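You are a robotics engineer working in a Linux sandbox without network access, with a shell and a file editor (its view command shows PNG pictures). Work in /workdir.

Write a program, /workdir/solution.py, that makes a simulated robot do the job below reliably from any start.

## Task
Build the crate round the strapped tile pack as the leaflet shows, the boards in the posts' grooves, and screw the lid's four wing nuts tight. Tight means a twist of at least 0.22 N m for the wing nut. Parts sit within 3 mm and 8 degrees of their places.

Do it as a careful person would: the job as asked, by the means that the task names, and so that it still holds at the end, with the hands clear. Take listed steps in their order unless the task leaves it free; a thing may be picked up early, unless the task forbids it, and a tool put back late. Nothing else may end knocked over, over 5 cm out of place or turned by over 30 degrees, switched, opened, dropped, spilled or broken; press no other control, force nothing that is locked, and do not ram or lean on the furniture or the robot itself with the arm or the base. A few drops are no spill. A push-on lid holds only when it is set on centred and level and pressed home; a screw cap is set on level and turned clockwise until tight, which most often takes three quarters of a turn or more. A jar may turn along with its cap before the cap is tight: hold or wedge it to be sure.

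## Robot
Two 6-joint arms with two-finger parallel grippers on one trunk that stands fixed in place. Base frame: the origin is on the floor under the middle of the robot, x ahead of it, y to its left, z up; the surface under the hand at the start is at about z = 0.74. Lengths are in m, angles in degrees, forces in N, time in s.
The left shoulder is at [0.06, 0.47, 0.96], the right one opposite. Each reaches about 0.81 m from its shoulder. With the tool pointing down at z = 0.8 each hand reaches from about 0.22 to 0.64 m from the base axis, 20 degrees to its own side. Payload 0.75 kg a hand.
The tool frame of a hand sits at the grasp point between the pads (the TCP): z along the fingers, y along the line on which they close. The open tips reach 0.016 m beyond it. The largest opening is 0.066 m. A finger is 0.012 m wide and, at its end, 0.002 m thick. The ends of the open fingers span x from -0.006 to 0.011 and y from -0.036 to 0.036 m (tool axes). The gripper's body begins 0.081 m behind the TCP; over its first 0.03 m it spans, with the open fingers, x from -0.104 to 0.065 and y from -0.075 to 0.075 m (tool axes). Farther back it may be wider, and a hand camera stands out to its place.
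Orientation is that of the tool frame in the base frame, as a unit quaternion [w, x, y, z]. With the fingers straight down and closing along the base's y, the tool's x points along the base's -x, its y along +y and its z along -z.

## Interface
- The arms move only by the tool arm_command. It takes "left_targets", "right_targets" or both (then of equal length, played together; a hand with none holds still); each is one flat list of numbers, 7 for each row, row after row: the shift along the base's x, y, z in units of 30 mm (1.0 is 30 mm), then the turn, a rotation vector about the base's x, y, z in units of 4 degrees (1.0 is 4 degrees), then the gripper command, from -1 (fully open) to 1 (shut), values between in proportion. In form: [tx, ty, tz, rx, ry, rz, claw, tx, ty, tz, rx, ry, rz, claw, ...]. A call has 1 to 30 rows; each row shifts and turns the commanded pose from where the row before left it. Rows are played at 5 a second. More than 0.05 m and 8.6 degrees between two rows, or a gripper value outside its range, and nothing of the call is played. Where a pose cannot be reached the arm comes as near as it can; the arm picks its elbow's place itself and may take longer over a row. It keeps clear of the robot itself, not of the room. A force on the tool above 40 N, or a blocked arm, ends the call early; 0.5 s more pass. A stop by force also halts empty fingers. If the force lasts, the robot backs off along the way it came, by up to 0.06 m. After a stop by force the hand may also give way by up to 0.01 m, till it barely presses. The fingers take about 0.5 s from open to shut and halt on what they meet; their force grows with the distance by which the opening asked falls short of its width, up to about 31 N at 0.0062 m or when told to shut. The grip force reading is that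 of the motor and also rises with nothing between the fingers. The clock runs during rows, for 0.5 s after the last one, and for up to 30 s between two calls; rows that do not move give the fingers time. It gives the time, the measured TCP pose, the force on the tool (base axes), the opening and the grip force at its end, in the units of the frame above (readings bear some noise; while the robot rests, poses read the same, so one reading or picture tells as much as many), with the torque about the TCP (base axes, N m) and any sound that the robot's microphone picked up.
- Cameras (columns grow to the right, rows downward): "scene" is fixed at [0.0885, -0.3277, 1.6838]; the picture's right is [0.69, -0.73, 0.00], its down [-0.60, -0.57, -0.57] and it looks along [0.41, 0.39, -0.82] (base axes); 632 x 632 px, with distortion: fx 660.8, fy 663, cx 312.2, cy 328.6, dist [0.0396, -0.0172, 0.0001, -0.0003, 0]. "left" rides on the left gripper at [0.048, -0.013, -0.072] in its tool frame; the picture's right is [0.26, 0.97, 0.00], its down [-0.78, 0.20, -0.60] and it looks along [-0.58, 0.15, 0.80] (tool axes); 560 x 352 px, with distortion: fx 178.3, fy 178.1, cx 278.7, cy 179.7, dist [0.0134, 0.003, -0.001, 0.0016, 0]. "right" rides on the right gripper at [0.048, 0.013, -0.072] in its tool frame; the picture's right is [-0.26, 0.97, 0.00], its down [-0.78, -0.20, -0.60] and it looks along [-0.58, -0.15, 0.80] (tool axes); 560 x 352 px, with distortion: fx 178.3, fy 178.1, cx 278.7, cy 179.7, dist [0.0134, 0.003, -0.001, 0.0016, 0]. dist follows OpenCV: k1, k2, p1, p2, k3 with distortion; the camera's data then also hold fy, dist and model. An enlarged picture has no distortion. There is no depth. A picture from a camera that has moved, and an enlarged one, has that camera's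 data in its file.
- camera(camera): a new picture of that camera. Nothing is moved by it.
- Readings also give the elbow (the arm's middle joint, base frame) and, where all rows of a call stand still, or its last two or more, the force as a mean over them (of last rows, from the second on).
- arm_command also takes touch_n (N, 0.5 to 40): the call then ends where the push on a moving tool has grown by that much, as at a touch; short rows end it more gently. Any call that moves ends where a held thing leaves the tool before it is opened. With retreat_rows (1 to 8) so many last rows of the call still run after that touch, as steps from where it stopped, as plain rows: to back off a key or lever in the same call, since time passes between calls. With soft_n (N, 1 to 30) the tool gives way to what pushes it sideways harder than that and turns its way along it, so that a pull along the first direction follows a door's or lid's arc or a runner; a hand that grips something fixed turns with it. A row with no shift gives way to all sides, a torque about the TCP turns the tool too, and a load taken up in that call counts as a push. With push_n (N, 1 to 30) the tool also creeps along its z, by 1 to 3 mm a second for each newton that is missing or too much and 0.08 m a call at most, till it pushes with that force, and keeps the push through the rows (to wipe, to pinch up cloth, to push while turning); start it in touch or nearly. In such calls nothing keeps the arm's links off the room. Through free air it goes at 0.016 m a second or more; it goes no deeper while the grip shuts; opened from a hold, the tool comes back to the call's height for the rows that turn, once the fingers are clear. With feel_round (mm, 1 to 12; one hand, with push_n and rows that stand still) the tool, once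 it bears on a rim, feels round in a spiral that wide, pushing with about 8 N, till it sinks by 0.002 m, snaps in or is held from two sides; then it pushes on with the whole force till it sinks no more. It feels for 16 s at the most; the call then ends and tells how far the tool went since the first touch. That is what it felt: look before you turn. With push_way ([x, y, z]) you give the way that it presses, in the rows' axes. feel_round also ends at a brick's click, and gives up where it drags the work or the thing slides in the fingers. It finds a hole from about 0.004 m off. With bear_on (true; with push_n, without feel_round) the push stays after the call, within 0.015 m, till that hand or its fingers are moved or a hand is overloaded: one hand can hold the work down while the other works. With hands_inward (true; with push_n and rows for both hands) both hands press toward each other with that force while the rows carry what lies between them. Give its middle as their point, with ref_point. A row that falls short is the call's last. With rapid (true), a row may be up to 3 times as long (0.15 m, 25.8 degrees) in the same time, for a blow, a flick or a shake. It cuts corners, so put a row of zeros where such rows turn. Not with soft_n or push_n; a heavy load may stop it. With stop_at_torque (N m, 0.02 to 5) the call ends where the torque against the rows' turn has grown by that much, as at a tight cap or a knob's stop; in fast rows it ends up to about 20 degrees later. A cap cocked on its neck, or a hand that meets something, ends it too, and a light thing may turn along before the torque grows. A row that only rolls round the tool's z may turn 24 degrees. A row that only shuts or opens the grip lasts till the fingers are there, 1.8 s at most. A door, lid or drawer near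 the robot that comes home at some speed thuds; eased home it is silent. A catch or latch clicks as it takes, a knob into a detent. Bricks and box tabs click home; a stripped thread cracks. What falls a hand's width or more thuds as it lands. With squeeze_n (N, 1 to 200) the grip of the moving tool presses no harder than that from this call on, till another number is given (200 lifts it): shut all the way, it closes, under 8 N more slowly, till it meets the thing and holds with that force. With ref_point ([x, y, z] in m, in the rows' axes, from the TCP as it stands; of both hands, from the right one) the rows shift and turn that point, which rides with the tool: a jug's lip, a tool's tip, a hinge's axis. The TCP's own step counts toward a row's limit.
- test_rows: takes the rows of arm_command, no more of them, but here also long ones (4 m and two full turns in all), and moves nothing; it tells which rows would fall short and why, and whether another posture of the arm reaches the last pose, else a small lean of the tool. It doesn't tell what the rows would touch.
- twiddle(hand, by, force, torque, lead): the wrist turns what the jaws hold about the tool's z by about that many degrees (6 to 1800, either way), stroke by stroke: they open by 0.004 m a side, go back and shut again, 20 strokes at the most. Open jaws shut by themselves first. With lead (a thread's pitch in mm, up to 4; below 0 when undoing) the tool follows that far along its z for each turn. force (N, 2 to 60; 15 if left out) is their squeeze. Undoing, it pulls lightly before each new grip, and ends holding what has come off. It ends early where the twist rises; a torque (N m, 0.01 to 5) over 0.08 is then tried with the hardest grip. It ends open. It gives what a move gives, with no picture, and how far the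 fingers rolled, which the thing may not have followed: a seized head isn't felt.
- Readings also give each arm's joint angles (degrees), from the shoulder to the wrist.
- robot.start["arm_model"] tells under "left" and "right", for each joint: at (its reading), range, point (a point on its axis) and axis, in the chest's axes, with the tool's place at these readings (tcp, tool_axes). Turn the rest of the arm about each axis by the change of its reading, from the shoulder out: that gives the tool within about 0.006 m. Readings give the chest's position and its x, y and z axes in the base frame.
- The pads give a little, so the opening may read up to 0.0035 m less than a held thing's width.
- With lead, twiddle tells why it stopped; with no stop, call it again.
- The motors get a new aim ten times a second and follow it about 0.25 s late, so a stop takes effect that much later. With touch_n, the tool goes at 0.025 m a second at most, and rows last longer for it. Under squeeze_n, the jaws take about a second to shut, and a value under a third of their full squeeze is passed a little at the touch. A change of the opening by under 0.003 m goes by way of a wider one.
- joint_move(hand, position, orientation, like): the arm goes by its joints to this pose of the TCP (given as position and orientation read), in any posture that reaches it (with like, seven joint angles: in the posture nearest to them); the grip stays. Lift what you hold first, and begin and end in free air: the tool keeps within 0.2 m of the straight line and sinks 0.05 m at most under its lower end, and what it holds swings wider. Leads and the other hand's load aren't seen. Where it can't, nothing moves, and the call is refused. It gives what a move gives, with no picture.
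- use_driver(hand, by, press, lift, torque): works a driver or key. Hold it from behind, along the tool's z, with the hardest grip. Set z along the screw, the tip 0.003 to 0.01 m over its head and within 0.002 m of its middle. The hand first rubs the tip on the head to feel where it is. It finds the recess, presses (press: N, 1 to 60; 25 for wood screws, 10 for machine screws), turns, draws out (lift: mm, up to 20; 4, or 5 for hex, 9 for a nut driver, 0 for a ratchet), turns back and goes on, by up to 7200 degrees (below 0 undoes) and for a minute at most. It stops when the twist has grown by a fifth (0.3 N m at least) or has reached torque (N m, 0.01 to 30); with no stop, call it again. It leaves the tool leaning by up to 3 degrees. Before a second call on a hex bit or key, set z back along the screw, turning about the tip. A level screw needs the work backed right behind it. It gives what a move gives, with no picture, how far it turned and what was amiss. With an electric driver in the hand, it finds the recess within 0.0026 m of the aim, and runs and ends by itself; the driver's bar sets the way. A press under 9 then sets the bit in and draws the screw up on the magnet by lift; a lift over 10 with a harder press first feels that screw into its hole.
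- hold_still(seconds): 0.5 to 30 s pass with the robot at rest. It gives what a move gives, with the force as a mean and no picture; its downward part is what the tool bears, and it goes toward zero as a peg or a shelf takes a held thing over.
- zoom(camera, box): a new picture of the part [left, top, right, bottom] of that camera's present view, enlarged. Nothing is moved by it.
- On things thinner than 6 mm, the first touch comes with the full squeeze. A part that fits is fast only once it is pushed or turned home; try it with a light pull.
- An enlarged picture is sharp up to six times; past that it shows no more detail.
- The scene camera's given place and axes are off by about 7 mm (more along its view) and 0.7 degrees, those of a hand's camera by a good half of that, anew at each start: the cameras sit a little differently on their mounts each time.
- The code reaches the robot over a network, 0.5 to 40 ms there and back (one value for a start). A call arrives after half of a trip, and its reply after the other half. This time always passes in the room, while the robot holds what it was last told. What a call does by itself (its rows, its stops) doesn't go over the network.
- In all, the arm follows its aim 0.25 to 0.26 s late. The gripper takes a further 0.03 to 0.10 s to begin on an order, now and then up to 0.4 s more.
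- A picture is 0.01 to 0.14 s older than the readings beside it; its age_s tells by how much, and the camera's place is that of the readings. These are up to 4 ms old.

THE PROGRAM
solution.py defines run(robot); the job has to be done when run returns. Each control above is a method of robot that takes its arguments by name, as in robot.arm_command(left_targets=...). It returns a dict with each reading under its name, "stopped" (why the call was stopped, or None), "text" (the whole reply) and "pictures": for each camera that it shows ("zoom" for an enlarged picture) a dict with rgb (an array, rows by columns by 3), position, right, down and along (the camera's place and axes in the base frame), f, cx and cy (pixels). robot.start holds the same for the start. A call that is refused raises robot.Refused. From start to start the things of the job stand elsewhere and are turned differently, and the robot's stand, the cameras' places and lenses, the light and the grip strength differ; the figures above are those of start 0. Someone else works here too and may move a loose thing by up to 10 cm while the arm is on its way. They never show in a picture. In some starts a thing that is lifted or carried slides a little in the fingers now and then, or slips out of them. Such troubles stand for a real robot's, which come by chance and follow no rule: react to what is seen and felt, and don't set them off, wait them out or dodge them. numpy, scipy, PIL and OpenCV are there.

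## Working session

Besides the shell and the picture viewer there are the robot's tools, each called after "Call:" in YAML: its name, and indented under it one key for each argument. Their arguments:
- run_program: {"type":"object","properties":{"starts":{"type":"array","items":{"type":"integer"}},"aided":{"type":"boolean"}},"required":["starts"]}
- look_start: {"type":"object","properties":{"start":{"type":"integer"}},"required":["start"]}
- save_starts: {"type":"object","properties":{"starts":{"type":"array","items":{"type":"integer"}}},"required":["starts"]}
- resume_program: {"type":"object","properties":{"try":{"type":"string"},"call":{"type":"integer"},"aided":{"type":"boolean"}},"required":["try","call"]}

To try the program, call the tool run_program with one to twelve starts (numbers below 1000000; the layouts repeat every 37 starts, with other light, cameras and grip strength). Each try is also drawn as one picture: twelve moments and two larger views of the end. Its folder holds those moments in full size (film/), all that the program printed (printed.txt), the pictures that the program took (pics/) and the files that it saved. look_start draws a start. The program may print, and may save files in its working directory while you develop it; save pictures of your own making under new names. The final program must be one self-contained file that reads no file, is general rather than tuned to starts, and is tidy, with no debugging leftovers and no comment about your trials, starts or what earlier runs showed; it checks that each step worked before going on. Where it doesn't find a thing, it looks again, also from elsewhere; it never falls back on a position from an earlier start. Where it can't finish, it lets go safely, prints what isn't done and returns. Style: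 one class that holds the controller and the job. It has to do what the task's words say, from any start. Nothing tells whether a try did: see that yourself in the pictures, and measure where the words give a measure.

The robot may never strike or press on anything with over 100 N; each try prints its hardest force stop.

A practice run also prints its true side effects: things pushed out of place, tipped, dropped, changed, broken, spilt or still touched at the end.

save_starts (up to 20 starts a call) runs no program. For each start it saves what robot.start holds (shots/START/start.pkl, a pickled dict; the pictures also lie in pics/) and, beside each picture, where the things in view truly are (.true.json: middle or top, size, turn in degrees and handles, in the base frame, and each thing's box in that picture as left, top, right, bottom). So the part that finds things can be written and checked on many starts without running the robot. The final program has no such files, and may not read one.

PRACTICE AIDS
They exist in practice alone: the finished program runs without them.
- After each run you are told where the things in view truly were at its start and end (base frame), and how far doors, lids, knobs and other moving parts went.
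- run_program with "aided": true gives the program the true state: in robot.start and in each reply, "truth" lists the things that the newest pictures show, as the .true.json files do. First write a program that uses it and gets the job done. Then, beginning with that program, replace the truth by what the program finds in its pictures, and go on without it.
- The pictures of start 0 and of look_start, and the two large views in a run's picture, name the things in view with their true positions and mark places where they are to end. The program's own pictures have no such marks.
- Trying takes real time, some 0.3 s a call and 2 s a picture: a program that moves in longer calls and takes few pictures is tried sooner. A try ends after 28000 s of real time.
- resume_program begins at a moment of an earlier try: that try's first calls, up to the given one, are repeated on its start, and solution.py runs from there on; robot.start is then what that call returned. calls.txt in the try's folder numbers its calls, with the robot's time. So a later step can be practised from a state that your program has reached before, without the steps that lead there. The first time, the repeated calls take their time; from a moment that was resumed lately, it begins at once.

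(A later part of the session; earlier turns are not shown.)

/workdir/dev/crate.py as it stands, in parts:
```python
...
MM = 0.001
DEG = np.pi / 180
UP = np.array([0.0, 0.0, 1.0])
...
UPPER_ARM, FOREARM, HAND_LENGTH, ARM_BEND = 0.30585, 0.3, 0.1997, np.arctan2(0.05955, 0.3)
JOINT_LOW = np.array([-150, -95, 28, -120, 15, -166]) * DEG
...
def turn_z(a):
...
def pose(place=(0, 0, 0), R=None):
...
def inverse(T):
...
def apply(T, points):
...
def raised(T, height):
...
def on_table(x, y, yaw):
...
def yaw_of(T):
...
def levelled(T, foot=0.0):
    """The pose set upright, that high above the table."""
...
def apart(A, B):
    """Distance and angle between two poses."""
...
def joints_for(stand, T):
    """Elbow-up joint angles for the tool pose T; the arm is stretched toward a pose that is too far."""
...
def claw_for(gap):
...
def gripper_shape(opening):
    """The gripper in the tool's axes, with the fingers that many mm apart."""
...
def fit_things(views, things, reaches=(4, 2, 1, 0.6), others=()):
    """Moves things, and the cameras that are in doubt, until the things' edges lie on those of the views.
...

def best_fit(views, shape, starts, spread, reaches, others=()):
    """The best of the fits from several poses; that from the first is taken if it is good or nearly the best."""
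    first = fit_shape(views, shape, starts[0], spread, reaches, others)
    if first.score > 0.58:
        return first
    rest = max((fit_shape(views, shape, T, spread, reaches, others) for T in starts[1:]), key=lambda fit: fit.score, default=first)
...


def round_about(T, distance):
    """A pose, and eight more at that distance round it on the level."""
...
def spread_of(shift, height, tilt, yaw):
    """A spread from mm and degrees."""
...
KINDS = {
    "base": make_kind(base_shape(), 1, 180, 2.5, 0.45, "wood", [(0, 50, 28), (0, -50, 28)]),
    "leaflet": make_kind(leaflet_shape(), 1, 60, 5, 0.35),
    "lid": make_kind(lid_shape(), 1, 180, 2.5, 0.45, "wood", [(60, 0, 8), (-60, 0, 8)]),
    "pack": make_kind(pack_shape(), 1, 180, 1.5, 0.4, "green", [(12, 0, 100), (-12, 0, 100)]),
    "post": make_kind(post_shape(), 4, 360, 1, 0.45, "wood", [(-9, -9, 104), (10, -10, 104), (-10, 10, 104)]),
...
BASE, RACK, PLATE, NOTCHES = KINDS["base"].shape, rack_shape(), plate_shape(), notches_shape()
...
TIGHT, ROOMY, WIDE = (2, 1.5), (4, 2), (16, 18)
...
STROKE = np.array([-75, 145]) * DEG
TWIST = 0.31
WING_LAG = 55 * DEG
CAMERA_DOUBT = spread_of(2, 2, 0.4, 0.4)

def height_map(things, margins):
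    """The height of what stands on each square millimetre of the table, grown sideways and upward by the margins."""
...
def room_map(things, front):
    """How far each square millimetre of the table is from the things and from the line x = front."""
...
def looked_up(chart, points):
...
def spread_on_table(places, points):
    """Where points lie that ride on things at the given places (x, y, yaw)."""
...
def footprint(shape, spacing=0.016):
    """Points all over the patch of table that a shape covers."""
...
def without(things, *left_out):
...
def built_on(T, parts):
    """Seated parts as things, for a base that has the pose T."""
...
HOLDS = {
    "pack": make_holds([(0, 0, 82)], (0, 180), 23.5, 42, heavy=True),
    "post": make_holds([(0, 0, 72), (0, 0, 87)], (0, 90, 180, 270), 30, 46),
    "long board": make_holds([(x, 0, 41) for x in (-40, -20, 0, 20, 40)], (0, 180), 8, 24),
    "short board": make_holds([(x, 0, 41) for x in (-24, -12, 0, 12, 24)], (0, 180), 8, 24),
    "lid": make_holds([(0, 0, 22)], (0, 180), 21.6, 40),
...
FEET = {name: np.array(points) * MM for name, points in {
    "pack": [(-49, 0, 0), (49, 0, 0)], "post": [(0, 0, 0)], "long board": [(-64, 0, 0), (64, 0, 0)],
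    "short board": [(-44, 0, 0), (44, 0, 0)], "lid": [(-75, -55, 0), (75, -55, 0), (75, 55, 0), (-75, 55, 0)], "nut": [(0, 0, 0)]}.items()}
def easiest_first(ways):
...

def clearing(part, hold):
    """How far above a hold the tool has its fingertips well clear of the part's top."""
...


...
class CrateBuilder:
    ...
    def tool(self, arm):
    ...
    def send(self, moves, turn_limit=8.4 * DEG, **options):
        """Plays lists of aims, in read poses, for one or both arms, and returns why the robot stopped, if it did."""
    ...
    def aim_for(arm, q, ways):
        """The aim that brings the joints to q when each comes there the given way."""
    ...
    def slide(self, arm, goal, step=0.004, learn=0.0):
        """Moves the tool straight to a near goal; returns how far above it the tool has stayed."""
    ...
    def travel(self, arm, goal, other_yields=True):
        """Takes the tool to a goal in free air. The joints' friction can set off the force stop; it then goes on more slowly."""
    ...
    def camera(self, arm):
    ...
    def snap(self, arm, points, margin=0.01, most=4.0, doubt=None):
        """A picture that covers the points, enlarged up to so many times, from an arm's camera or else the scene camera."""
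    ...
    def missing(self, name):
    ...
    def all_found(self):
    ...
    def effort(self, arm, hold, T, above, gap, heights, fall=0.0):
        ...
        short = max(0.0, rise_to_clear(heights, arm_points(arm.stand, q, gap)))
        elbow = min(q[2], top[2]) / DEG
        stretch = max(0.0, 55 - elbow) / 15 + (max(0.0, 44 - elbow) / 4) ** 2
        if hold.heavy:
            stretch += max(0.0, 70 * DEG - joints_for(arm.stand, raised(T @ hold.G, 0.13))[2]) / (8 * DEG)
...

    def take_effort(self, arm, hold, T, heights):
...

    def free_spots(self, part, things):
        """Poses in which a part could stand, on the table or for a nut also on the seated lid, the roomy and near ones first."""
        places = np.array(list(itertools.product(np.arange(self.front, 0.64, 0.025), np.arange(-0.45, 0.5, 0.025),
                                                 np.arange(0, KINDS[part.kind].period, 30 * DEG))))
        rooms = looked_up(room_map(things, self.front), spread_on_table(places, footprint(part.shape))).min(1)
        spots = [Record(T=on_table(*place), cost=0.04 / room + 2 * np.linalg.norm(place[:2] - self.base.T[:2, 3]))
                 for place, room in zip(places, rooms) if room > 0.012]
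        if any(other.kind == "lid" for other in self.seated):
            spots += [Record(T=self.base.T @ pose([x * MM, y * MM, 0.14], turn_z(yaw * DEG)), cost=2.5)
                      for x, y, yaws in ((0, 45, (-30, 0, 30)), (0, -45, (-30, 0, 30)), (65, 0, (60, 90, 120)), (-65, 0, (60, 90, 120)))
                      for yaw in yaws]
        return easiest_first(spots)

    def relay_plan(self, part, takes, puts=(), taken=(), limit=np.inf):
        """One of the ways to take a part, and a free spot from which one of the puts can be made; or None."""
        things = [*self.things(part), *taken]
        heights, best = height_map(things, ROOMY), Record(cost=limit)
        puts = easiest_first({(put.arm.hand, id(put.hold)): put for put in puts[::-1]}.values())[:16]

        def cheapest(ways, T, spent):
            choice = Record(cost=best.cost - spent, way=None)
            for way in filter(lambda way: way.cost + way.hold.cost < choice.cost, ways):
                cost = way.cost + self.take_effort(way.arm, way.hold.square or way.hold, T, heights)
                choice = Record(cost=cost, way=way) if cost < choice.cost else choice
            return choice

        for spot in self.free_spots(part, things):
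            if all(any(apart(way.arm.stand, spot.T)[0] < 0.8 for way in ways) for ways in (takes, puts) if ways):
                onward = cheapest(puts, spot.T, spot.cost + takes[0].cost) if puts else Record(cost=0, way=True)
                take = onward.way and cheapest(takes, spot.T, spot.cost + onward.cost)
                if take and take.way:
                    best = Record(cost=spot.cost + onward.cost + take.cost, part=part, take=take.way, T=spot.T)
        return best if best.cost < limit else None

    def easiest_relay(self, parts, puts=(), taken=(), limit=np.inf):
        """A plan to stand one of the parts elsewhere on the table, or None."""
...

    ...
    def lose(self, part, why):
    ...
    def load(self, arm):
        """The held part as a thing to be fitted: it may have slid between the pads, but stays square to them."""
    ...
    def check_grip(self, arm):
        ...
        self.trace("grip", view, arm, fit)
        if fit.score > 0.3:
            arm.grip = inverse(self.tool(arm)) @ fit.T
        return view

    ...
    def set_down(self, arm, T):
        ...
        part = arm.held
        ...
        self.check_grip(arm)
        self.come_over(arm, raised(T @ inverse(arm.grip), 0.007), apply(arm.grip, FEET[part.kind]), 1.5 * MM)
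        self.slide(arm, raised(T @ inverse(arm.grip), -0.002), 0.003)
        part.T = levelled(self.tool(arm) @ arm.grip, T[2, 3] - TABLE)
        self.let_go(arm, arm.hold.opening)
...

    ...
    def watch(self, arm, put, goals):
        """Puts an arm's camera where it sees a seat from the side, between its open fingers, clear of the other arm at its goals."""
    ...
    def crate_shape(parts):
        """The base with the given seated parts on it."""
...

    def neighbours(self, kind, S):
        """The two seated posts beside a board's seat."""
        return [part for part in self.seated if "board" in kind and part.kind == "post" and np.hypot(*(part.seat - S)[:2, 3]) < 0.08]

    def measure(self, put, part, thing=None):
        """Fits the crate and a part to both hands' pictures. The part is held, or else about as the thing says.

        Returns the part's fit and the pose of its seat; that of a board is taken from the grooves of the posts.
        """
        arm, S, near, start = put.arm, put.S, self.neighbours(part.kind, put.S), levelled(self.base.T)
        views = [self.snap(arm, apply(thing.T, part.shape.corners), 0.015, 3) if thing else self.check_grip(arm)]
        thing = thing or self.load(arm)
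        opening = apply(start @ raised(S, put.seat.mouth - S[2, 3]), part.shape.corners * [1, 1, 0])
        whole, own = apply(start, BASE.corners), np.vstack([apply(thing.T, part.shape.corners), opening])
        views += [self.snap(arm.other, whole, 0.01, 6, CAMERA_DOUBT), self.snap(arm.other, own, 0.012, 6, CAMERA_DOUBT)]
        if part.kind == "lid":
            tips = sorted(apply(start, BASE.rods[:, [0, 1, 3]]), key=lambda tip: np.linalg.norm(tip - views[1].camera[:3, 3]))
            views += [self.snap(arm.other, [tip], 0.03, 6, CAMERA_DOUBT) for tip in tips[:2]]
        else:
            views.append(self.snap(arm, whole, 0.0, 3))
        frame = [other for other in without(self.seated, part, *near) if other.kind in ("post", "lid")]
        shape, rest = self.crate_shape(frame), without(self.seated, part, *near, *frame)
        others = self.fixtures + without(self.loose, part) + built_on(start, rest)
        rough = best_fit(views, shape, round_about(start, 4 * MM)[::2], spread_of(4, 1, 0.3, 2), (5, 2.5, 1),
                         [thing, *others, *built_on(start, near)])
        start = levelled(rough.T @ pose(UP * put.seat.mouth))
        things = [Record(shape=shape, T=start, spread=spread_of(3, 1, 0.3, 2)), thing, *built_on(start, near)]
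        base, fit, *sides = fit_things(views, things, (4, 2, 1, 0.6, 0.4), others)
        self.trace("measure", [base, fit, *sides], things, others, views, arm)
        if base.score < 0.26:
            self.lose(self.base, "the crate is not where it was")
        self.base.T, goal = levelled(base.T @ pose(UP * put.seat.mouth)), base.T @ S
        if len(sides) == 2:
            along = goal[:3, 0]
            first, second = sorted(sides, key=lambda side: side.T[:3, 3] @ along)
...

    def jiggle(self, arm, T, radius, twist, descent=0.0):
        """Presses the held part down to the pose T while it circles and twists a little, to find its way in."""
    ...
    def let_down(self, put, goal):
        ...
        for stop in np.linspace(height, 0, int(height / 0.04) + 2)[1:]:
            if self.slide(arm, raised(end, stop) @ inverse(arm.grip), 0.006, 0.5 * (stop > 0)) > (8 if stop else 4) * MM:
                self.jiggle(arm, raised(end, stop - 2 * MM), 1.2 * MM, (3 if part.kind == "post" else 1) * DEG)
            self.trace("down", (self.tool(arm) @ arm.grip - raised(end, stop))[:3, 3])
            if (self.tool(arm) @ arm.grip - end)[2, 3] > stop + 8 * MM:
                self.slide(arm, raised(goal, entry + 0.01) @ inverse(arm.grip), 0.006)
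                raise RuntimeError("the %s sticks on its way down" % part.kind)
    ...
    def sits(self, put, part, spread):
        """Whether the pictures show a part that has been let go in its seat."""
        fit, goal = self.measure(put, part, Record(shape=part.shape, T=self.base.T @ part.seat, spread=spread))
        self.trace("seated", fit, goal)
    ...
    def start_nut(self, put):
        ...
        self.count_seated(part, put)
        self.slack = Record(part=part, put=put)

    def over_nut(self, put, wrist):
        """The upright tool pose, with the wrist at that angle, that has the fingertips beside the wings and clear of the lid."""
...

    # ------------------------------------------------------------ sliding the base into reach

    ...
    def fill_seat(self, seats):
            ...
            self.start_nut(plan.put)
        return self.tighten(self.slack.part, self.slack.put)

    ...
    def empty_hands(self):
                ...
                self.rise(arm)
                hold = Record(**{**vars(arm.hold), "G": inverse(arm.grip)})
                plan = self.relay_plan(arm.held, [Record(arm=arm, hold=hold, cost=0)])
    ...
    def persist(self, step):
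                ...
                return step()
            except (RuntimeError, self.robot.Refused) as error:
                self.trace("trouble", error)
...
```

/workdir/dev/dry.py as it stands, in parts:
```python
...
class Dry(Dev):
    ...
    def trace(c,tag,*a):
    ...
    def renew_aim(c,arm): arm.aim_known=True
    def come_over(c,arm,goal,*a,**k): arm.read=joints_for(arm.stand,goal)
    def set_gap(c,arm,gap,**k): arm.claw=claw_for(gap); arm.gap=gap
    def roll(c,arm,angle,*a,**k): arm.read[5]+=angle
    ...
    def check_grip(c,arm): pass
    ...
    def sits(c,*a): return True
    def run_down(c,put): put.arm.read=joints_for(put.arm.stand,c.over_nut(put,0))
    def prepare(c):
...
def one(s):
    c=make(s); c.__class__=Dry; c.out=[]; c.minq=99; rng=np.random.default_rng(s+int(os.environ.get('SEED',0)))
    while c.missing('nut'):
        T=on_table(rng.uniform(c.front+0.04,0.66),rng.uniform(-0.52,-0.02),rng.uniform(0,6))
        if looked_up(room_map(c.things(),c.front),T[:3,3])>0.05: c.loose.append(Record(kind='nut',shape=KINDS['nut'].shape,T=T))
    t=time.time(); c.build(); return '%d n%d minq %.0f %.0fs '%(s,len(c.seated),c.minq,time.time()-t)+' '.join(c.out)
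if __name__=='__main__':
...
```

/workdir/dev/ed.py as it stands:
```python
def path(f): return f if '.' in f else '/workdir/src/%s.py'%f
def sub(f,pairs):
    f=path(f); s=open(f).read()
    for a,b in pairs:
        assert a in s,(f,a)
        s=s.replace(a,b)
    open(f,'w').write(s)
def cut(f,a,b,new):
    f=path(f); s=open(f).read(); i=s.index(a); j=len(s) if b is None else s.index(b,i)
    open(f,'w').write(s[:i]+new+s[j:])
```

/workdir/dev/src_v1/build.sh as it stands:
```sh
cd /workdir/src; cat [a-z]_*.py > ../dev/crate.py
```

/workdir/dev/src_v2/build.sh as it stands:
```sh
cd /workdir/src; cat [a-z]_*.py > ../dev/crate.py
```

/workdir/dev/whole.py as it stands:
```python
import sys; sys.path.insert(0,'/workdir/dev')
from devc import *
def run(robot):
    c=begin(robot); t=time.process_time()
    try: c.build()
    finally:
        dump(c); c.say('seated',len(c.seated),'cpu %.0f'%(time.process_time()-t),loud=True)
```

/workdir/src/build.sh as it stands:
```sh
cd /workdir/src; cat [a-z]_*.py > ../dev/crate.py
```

```bash
cd /workdir/dev; cat > e1.py <<'E'
from ed import *
sub('c_vision',[('def best_fit(views, shape, starts, spread, reaches, others=()):','def best_fit(views, shape, starts, spread, reaches, others=(), good=0.58):'),('if first.score > 0.58:','if first.score > good:')])
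sub('d_room',[('''def clearing(part, hold):''','''def stretch_cost(elbow):
    """How awkward an arm is whose elbow is bent no more than that."""
    return np.maximum(0.0, 55 - elbow / DEG) / 15 + (np.maximum(0.0, 44 - elbow / DEG) / 4) ** 2


def least_costs(ways, poses):
    """For each pose of a part and each way of holding it, a cost that it cannot be cheaper than."""
    costs = []
    for way in ways:
        wrist = (way.hold.square or way.hold).G @ [0, 0, -HAND_LENGTH, 1]
        spans = np.linalg.norm((poses @ wrist)[:, :3] + 0.045 * UP - way.arm.stand[:3, 3], axis=1)
        elbows = ARM_BEND + np.arccos(np.clip((spans ** 2 - UPPER_ARM ** 2 - FOREARM ** 2) / (2 * UPPER_ARM * FOREARM), -1, 1))
        costs.append(way.cost + (way.hold.square or way.hold).cost + np.where(elbows > JOINT_LOW[2], stretch_cost(elbows), np.inf))
    return np.array(costs).T


def clearing(part, hold):'''),('WING_LAG = 55 * DEG','WING_LAG = 55 * DEG\nQUICK_STROKES = 9')])
sub('g_handle',[('''        elbow = min(q[2], top[2]) / DEG
        stretch = max(0.0, 55 - elbow) / 15 + (max(0.0, 44 - elbow) / 4) ** 2
''','''        stretch = stretch_cost(min(q[2], top[2]))
'''),
('if fit.score > 0.3:\n            arm.grip','if fit.score > 0.3 and fit.count > 60:\n            arm.grip'),
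('''        self.come_over(arm, raised(T @ inverse(arm.grip), 0.007), apply(arm.grip, FEET[part.kind]), 1.5 * MM)
        self.slide(arm, raised(T @ inverse(arm.grip), -0.002), 0.003)
''','''        goal = T @ inverse(arm.grip)
        goal = raised(goal, max(0, T[2, 3] + 3 * MM - apply(goal, gripper_shape(round(arm.gap / MM)).points)[:, 2].min()))
        self.come_over(arm, raised(goal, 0.007), apply(arm.grip, FEET[part.kind]), 1.5 * MM)
        self.slide(arm, raised(goal, -0.002), 0.003)
'''),
])
cut('g_handle','    def free_spots(','    def easiest_relay(','''    def free_spots(self, part, things):
        """Poses in which a part could stand, on the table or on the seated lid, and costs that prefer the roomy and near ones."""
        yaws = np.arange(0, 360, 30) * DEG
        places = np.array(list(itertools.product(np.arange(self.front, 0.64, 0.025), np.arange(-0.45, 0.5, 0.025), yaws)))
        rooms = looked_up(room_map(things, self.front), spread_on_table(places, footprint(part.shape))).min(1)
        spots = [(on_table(*place), 0.04 / room + 2 * np.linalg.norm(place[:2] - self.base.T[:2, 3]))
                 for place, room in zip(places, rooms) if room > 0.012]
        if any(other.kind == "lid" for other in self.seated):
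            spots += [(self.base.T @ pose([x, y, 0.14], turn_z(yaw)), 2.0)
                      for x, y in ((0, 0.045), (0, -0.045), (0.066, 0), (-0.066, 0)) for yaw in yaws]
        return map(np.array, zip(*spots))

    def relay_plan(self, part, takes, puts=(), taken=(), limit=np.inf):
        """One of the ways to take a part, and a free spot from which one of the puts can be made; or None."""
        things = [*self.things(part), *taken]
        heights, best, (spots, costs) = height_map(things, ROOMY), Record(cost=limit), self.free_spots(part, things)
        puts = easiest_first({(put.arm.hand, id(put.hold)): put for put in puts[::-1]}.values())[:16]
        sides = [(ways, least_costs(ways, spots)) for ways in (puts, takes) if ways]
        bounds = costs + sum(least.min(1) for _, least in sides)
        for k in itertools.takewhile(lambda k: bounds[k] < best.cost, np.argsort(bounds)):
            cost = bounds[k]
            for ways, least in sides:
                rest, cost, take = cost - least[k].min(), np.inf, None
                for i in itertools.takewhile(lambda i: rest + least[k, i] < min(cost, best.cost), np.argsort(least[k])):
                    way = ways[i]
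                    total = rest + way.cost + self.take_effort(way.arm, way.hold.square or way.hold, spots[k], heights)
                    cost, take = (total, way) if total < cost else (cost, take)
            if cost < best.cost:
                best = Record(cost=cost, part=part, take=take, T=spots[k])
        return best if best.cost < limit else None

''')
cut('g_handle','    def neighbours(','        if len(sides) == 2:','''    def neighbours(self, kind, S):
        """The seated parts whose play matters for a seat: the two posts beside a board, or the lid under a nut."""
        return [part for part in self.seated
                if part.kind == "lid" or ("board" in kind and part.kind == "post" and np.hypot(*(part.seat - S)[:2, 3]) < 0.08)]

    def measure(self, put, part, spread=None):
        """Fits the crate and a part to both hands' pictures. The part is held, or else within the spread of its seat.

        Returns the part's fit and the pose of its seat; that of a board is taken from the grooves of the posts.
        """
        arm, S, near, start = put.arm, put.S, without(self.neighbours(part.kind, put.S), part), levelled(self.base.T)
        views = [self.check_grip(arm) if arm.held else self.snap(arm, apply(start @ S, part.shape.corners), 0.015, 3)]
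        thing = self.load(arm) if arm.held else Record(shape=part.shape, T=start @ part.seat, spread=spread)
        opening = apply(start @ raised(S, put.seat.mouth - S[2, 3]), part.shape.corners * [1, 1, 0])
        whole, own = apply(start, BASE.corners), np.vstack([apply(thing.T, part.shape.corners), opening])
        views += [self.snap(arm.other, whole, 0.01, 6, CAMERA_DOUBT), self.snap(arm.other, own, 0.012, 6, CAMERA_DOUBT)]
        if part.kind == "lid":
            tips = sorted(apply(start, BASE.rods[:, [0, 1, 3]]), key=lambda tip: np.linalg.norm(tip - views[1].camera[:3, 3]))
            views += [self.snap(arm.other, [tip], 0.03, 6, CAMERA_DOUBT) for tip in tips[:2]]
        else:
            views.append(self.snap(arm, whole, 0.0, 3))
        frame = [other for other in without(self.seated, *near, part) if other.kind == "post"]
        rest, others = without(self.seated, part, *near, *frame), self.fixtures + without(self.loose, part)
        rough = best_fit(views, self.crate_shape(frame + near), round_about(start, 4 * MM)[::2], spread_of(4, 1, 0.3, 2), (5, 2.5, 1),
                         [thing, *others, *built_on(start, rest)], 0.44)
        start = levelled(rough.T @ pose(UP * put.seat.mouth))
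        thing.T = thing.T if arm.held else start @ part.seat
        things = [Record(shape=self.crate_shape(frame), T=start, spread=spread_of(3, 1, 0.3, 2)), thing, *built_on(start, near)]
        base, fit, *sides = fit_things(views, things, (4, 2, 1, 0.6, 0.4), others + built_on(start, rest))
        self.trace("measure", [base, fit, *sides], things, others + built_on(start, rest), views, arm)
        if max(rough.score, base.score) < 0.28:
            self.lose(self.base, "the crate is not where it was")
        self.base.T, goal = levelled(base.T @ pose(UP * put.seat.mouth)), base.T @ S
''')
sub('g_handle',[('fit, goal = self.measure(put, part, Record(shape=part.shape, T=self.base.T @ part.seat, spread=spread))','fit, goal = self.measure(put, part, spread)'),
('''            if self.slide(arm, raised(end, stop) @ inverse(arm.grip), 0.006, 0.5 * (stop > 0)) > (8 if stop else 4) * MM:
                self.jiggle(arm, raised(end, stop - 2 * MM), 1.2 * MM, (3 if part.kind == "post" else 1) * DEG)
            self.trace("down", (self.tool(arm) @ arm.grip - raised(end, stop))[:3, 3])
            if (self.tool(arm) @ arm.grip - end)[2, 3] > stop + 8 * MM:
''','''            left = self.slide(arm, raised(end, stop) @ inverse(arm.grip), 0.006, 0.5 * (stop > 0))
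            for radius in (1.0, 1.5, 2.0):
                self.trace("down", (self.tool(arm) @ arm.grip - raised(end, stop))[:3, 3])
                if left < (8 if stop else 4.5) * MM:
                    break
                self.jiggle(arm, raised(end, stop - MM), radius * MM, (3 if part.kind == "post" else 1) * DEG, left + 4 * MM)
                left = (self.tool(arm) @ arm.grip - end)[2, 3] - stop
            if left > 8 * MM:
''')])
sub('h_job',[('self.slack = Record(part=part, put=put)','self.slack = Record(part=part, put=put, strokes=0, tight=False)'),
('return self.tighten(self.slack.part, self.slack.put)','return self.tighten(self.slack)'),
('"G": inverse(arm.grip)})','"G": raised(inverse(arm.grip), 0.008)})'),
('except (RuntimeError, self.robot.Refused) as error:','except (RuntimeError, ValueError, self.robot.Refused) as error:')])
cut('h_job','    def run_down(','    # ------------------------------------------------------------ sliding the base','''    def set_spanner(self, put):
        """Turns the open jaws back and closes them half way, so that they stand beside the nut's wings like a spanner."""
        arm = put.arm
        for wrist in STROKE[0] + np.array([0, 70]) * DEG:
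            self.set_gap(arm, put.hold.opening)
            if not arm.aim_known:
                self.renew_aim(arm)
            self.roll(arm, wrist - arm.read[5], 22 * DEG)
            self.come_over(arm, self.over_nut(put, wrist), tolerance=1.5 * MM, tries=4)
            self.set_gap(arm, 0.026)
            if arm.gap < 0.03:
                return

    def run_down(self, nut):
        """Turns a nut, stroke by stroke and slowly toward the end, until the twist is well over what is asked."""
        put, arm, idle = nut.put, nut.put.arm, []
        for _ in range(16):
            self.set_spanner(put)
            nut.strokes += 1
            stopped = self.roll(arm, STROKE[1] - arm.read[5], (16 if nut.strokes <= QUICK_STROKES else 3.7) * DEG, stop_at_torque=0.2)
            self.trace("stroke", arm, put, stopped)
            free, twists = np.median(idle) if idle else 0.07, []
            if not stopped and arm.twist < free + 0.2:
                idle.append(arm.twist)
                continue
            self.send([(arm, [self.aim_for(arm, joints_for(arm.stand, self.over_nut(put, arm.read[5])), 0)])])
            while len(twists) < 16 and arm.read[5] < 162 * DEG:
                self.roll(arm, 1.8 * DEG, DEG)
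                self.trace("stroke", arm, put, None)
                twists.append(arm.twist - free)
                if twists[-1] > TWIST or (np.array(twists) > TWIST - 0.05).sum() > 3:
                    return self.trace("tight", arm.twist, free)
        raise RuntimeError("the nut does not get tight")

    def tighten(self, nut):
        """Tightens a nut that has taken the thread, and checks that it is down on the lid."""
        put, arm, spread = nut.put, nut.put.arm, spread_of(1, 3, 0.5, 12)
        if nut.strokes:
            goal = raised(self.over_nut(put, STROKE[0]), 0.035)
            self.watch(arm.other, put, [goal @ pose(R=turn_z(k * np.pi / 4)) for k in range(8)])
            arm.claw = claw_for(put.hold.opening)
            self.travel(arm, goal, other_yields=False)
            self.measure(put, nut.part, spread)
        if not nut.tight:
            self.run_down(nut)
            nut.part.seat = pose(put.S[:3, 3], turn_z(yaw_of(inverse(self.base.T) @ self.tool(arm)) + WING_LAG))
            nut.tight = True
            self.set_gap(arm, put.hold.opening)
            self.slide(arm, raised(self.tool(arm), 0.035), 0.008)
        nut.tight = self.sits(put, nut.part, spread)
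        if not nut.tight:
            raise RuntimeError("the nut is not down on the lid")
        nut.part.place, self.slack = put.seat, None

''')
sub('dry.py',[("""    while c.missing('nut'):
        T=on_table(rng.uniform(c.front+0.04,0.66),rng.uniform(-0.52,-0.02),rng.uniform(0,6))
        if looked_up(room_map(c.things(),c.front),T[:3,3])>0.05: c.loose.append(Record(kind='nut',shape=KINDS['nut'].shape,T=T))
""","""    for k,r in (('lid',0.13),('short board',0.07),('nut',0.05)):
      while c.missing(k):
        T=on_table(rng.uniform(c.front+0.04,0.66),rng.uniform(-0.52,-0.02),rng.uniform(0,6))
        if looked_up(room_map(c.things(),c.front),T[:3,3])>r: c.loose.append(Record(kind=k,shape=KINDS[k].shape,T=T))
    if not c.all_found(): return '%d incomplete %s'%(s,[k for k in HOLDS if c.missing(k)])
"""),("def run_down(c,put): put.arm.read=joints_for(put.arm.stand,c.over_nut(put,0))","def run_down(c,nut): nut.put.arm.read=joints_for(nut.put.arm.stand,c.over_nut(nut.put,0))")])
E
python3 e1.py; sh ../src/build.sh;  time OMP_NUM_THREADS=1 python3 dry.py 17 18 `seq 23 30` 2>&1 | cut -c1-420
```

```text
17 n18 minq 42 10s r:nuR10 paL20 poR0 poL0 poL0 r:poL0 poR0 shR0 r:shR0 shL0 loL0 loL-20 shR0 r:shR0 shL0 loL0 loL20 liR0 nuR0 nuR0 r:nuR20^ nuL0 r:nuR30^ nuL0
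18 n18 minq 42 10s paL20 poL0 poL0 poL20 poL30 shR0 r:shR10 shL10 loL0 loL-10 shR0 r:shR10 shL10 loL0 loL10 liR0 nuR0 nuR0 r:nuR0^ nuL0 r:nuR40^ nuL0
23 incomplete ['post']
24 n18 minq 42 9s paL20 poL0 poL0 poL10 r:poL20 poR20 shR0 r:shR20 shL10 loL0 loL-10 shR0 r:shR40 shL20 loL0 loL10 liR10 nuR0 nuR0 r:nuR0^ nuL0 r:nuR20^ nuL0
25 n18 minq 37 10s r:nuR0 paL20 poL0 poL10 poL30 r:poL40(as) poR20 shR0 shR40(q42) loL0 loL-20 shR0 shR40(q39) loL0 loL20 liR20(as) nuR0 nuR0 r:nuR0^ nuL0 r:nuR0^ nuL0
26 n18 minq 40 10s r:poL0 r:poL0 r:nuR0 paL20 poL0 poL0 poL30 r:poL10 poR20 shR0 shR10 loL0 loL-10 shR0 shR10 loL0 loL20 liR0 nuR0 nuR0 nuR0 r:nuR10^ nuL0
27 n18 minq 40 9s r:poR10 r:nuR30 paL20 poR0 poL0 poL10 poL10 shR0 shR10 loL0 loL-20 shR0 shR10 loL0 loL20 liR0 nuR0 nuR0 r:nuR10 nuR0 r:nuR30^ nuL0
28 n18 minq 42 10s r:poL0 paL20 poL0 poL0 poL10 r:poL-20 poR0 shR0 r:shR20 shL10 loL0 loL-10 shR0 r:shR20 shL10 loL0 loL10 liR0 nuR0 nuR0 r:nuR0^ nuL0 r:nuR0^ nuL0
29 n18 minq 42 11s r:nuR0 r:poL20 r:nuR20 r:paL0 paR10 poL10 r:poL0 poR0 r:poL0 poR0 r:poL10 poR0 shR0 shR0 r:loL0 loR0 r:loL0 loR0 shR0 shR10 r:loL0 loR0 r:loL0 loR0 liR0 nuR0 nuR0 r:nuR20 nuR0 r:nuR40 nuR0
30 n18 minq 40 10s r:poL0 r:poL0 paL20 poL0 poL0 poL20 r:poL20 poR20 shR0 shR40 loL0 loL-20 shR0 shR40 loL30 loL30(as) liR0 nuR0 nuR0 r:nuR0^ nuL0 r:nuR20^ nuL0
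real	0m50.005s
user	1m29.462s
sys	0m0.671s
```

```bash
cd /workdir/dev; cat > e1.py <<'E'
from ed import *
sub('h_job',[('        if nut.strokes:\n            goal =','        if nut.strokes or apart(self.tool(arm), self.over_nut(put, 0))[0] > 0.025:\n            goal =')])
sub('dry.py',[("for k,r in (('lid',0.13),","for k,r in (('lid',0.13),('post',0.05),")])
E
python3 e1.py; sh ../src/build.sh; cp whole.py ../solution.py; for sd in 0 100; do SEED=$sd OMP_NUM_THREADS=1 python3 dry.py `seq 0 36` > dry$sd.txt 2>&1; done; grep -hv " n18 " dry0.txt dry100.txt | cut -c1-600; grep -h TROUBLE dry0.txt dry100.txt | cut -c1-300; awk '{print $4}' dry0.txt dry100.txt | sort -n | uniq -c | tr '\n' ' '
```

```text
33 n10 minq 42 7s r:poR0 r:poL0 paL10 poR0 poL0 poL0 poL10 shR0 r:shR20 shL0 loL0 loL0 shR0 TROUBLE[there is no way to bring the next part into reach ['fill_seat', 'within_grasp', 'relay']] TROUBLE[there is no way to bring the next part into reach ['fill_seat', 'within_grasp', 'relay']] TROUBLE[there is no way to bring the next part into reach ['fill_seat', 'within_grasp', 'relay']] TROUBLE[there is no way to bring the next part into reach ['fill_seat', 'within_grasp', 'relay']] TROUBLE[there is no way to bring the next part into reach ['fill_seat', 'within_grasp', 'relay']]
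Not done: the upper boards, the lid, the wing nuts, because there is no way to bring the next part into reach.
9 n0 minq 42 6s r:poR0 TROUBLE[there is no way to bring the next part into reach ['relay']] r:poR0 r:nuR20 TROUBLE[there is no way to bring the next part into reach ['relay']] TROUBLE[there is no way to bring the next part into reach ['relay']] TROUBLE[there is no way to bring the next part into reach ['relay']] TROUBLE[there is no way to bring the next part into reach ['relay']]
33 n10 minq 42 7s r:poR0 r:poL0 paL10 poR0 poL0 poL0 poL10 shR0 r:shR20 shL0 loL0 loL0 shR0 TROUBLE[there is no way to bring the next part into reach ['fill_seat', 'within_grasp', 'relay']] TROUBLE[there is no way to bring the next part into reach ['fill_seat', 'within_grasp', 'relay']] TROUBLE[there is no way to bring the next part into reach ['fill_seat', 'within_grasp', 'relay']] TROUBLE[there is no way to bring the next part into reach ['fill_seat', 'within_grasp', 'relay']] TROUBLE[there is no way to bring the next part into reach ['fill_seat', 'within_grasp', 'relay']]
Not done: the tile pack, the posts, the lower boards, the upper boards, the lid, the wing nuts, because there is no way to bring the next part into reach.
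Not done: the upper boards, the lid, the wing nuts, because there is no way to bring the next part into reach.
33 n10 minq 42 7s r:poR0 r:poL0 paL10 poR0 poL0 poL0 poL10 shR0 r:shR20 shL0 loL0 loL0 shR0 TROUBLE[there is no way to bring the next part into reach ['fill_seat', 'within_grasp', 'relay']] TROUBLE[there is no way to bring the next part into reach ['fill_seat', 'within_grasp', 'relay']] TROUBLE[ther
9 n0 minq 42 6s r:poR0 TROUBLE[there is no way to bring the next part into reach ['relay']] r:poR0 r:nuR20 TROUBLE[there is no way to bring the next part into reach ['relay']] TROUBLE[there is no way to bring the next part into reach ['relay']] TROUBLE[there is no way to bring the next part into rea
33 n10 minq 42 7s r:poR0 r:poL0 paL10 poR0 poL0 poL0 poL10 shR0 r:shR20 shL0 loL0 loL0 shR0 TROUBLE[there is no way to bring the next part into reach ['fill_seat', 'within_grasp', 'relay']] TROUBLE[there is no way to bring the next part into reach ['fill_seat', 'within_grasp', 'relay']] TROUBLE[ther
      1 tile       2 upper       2 33       2 35       4 37       4 39      15 40       8 41      39 42 
```

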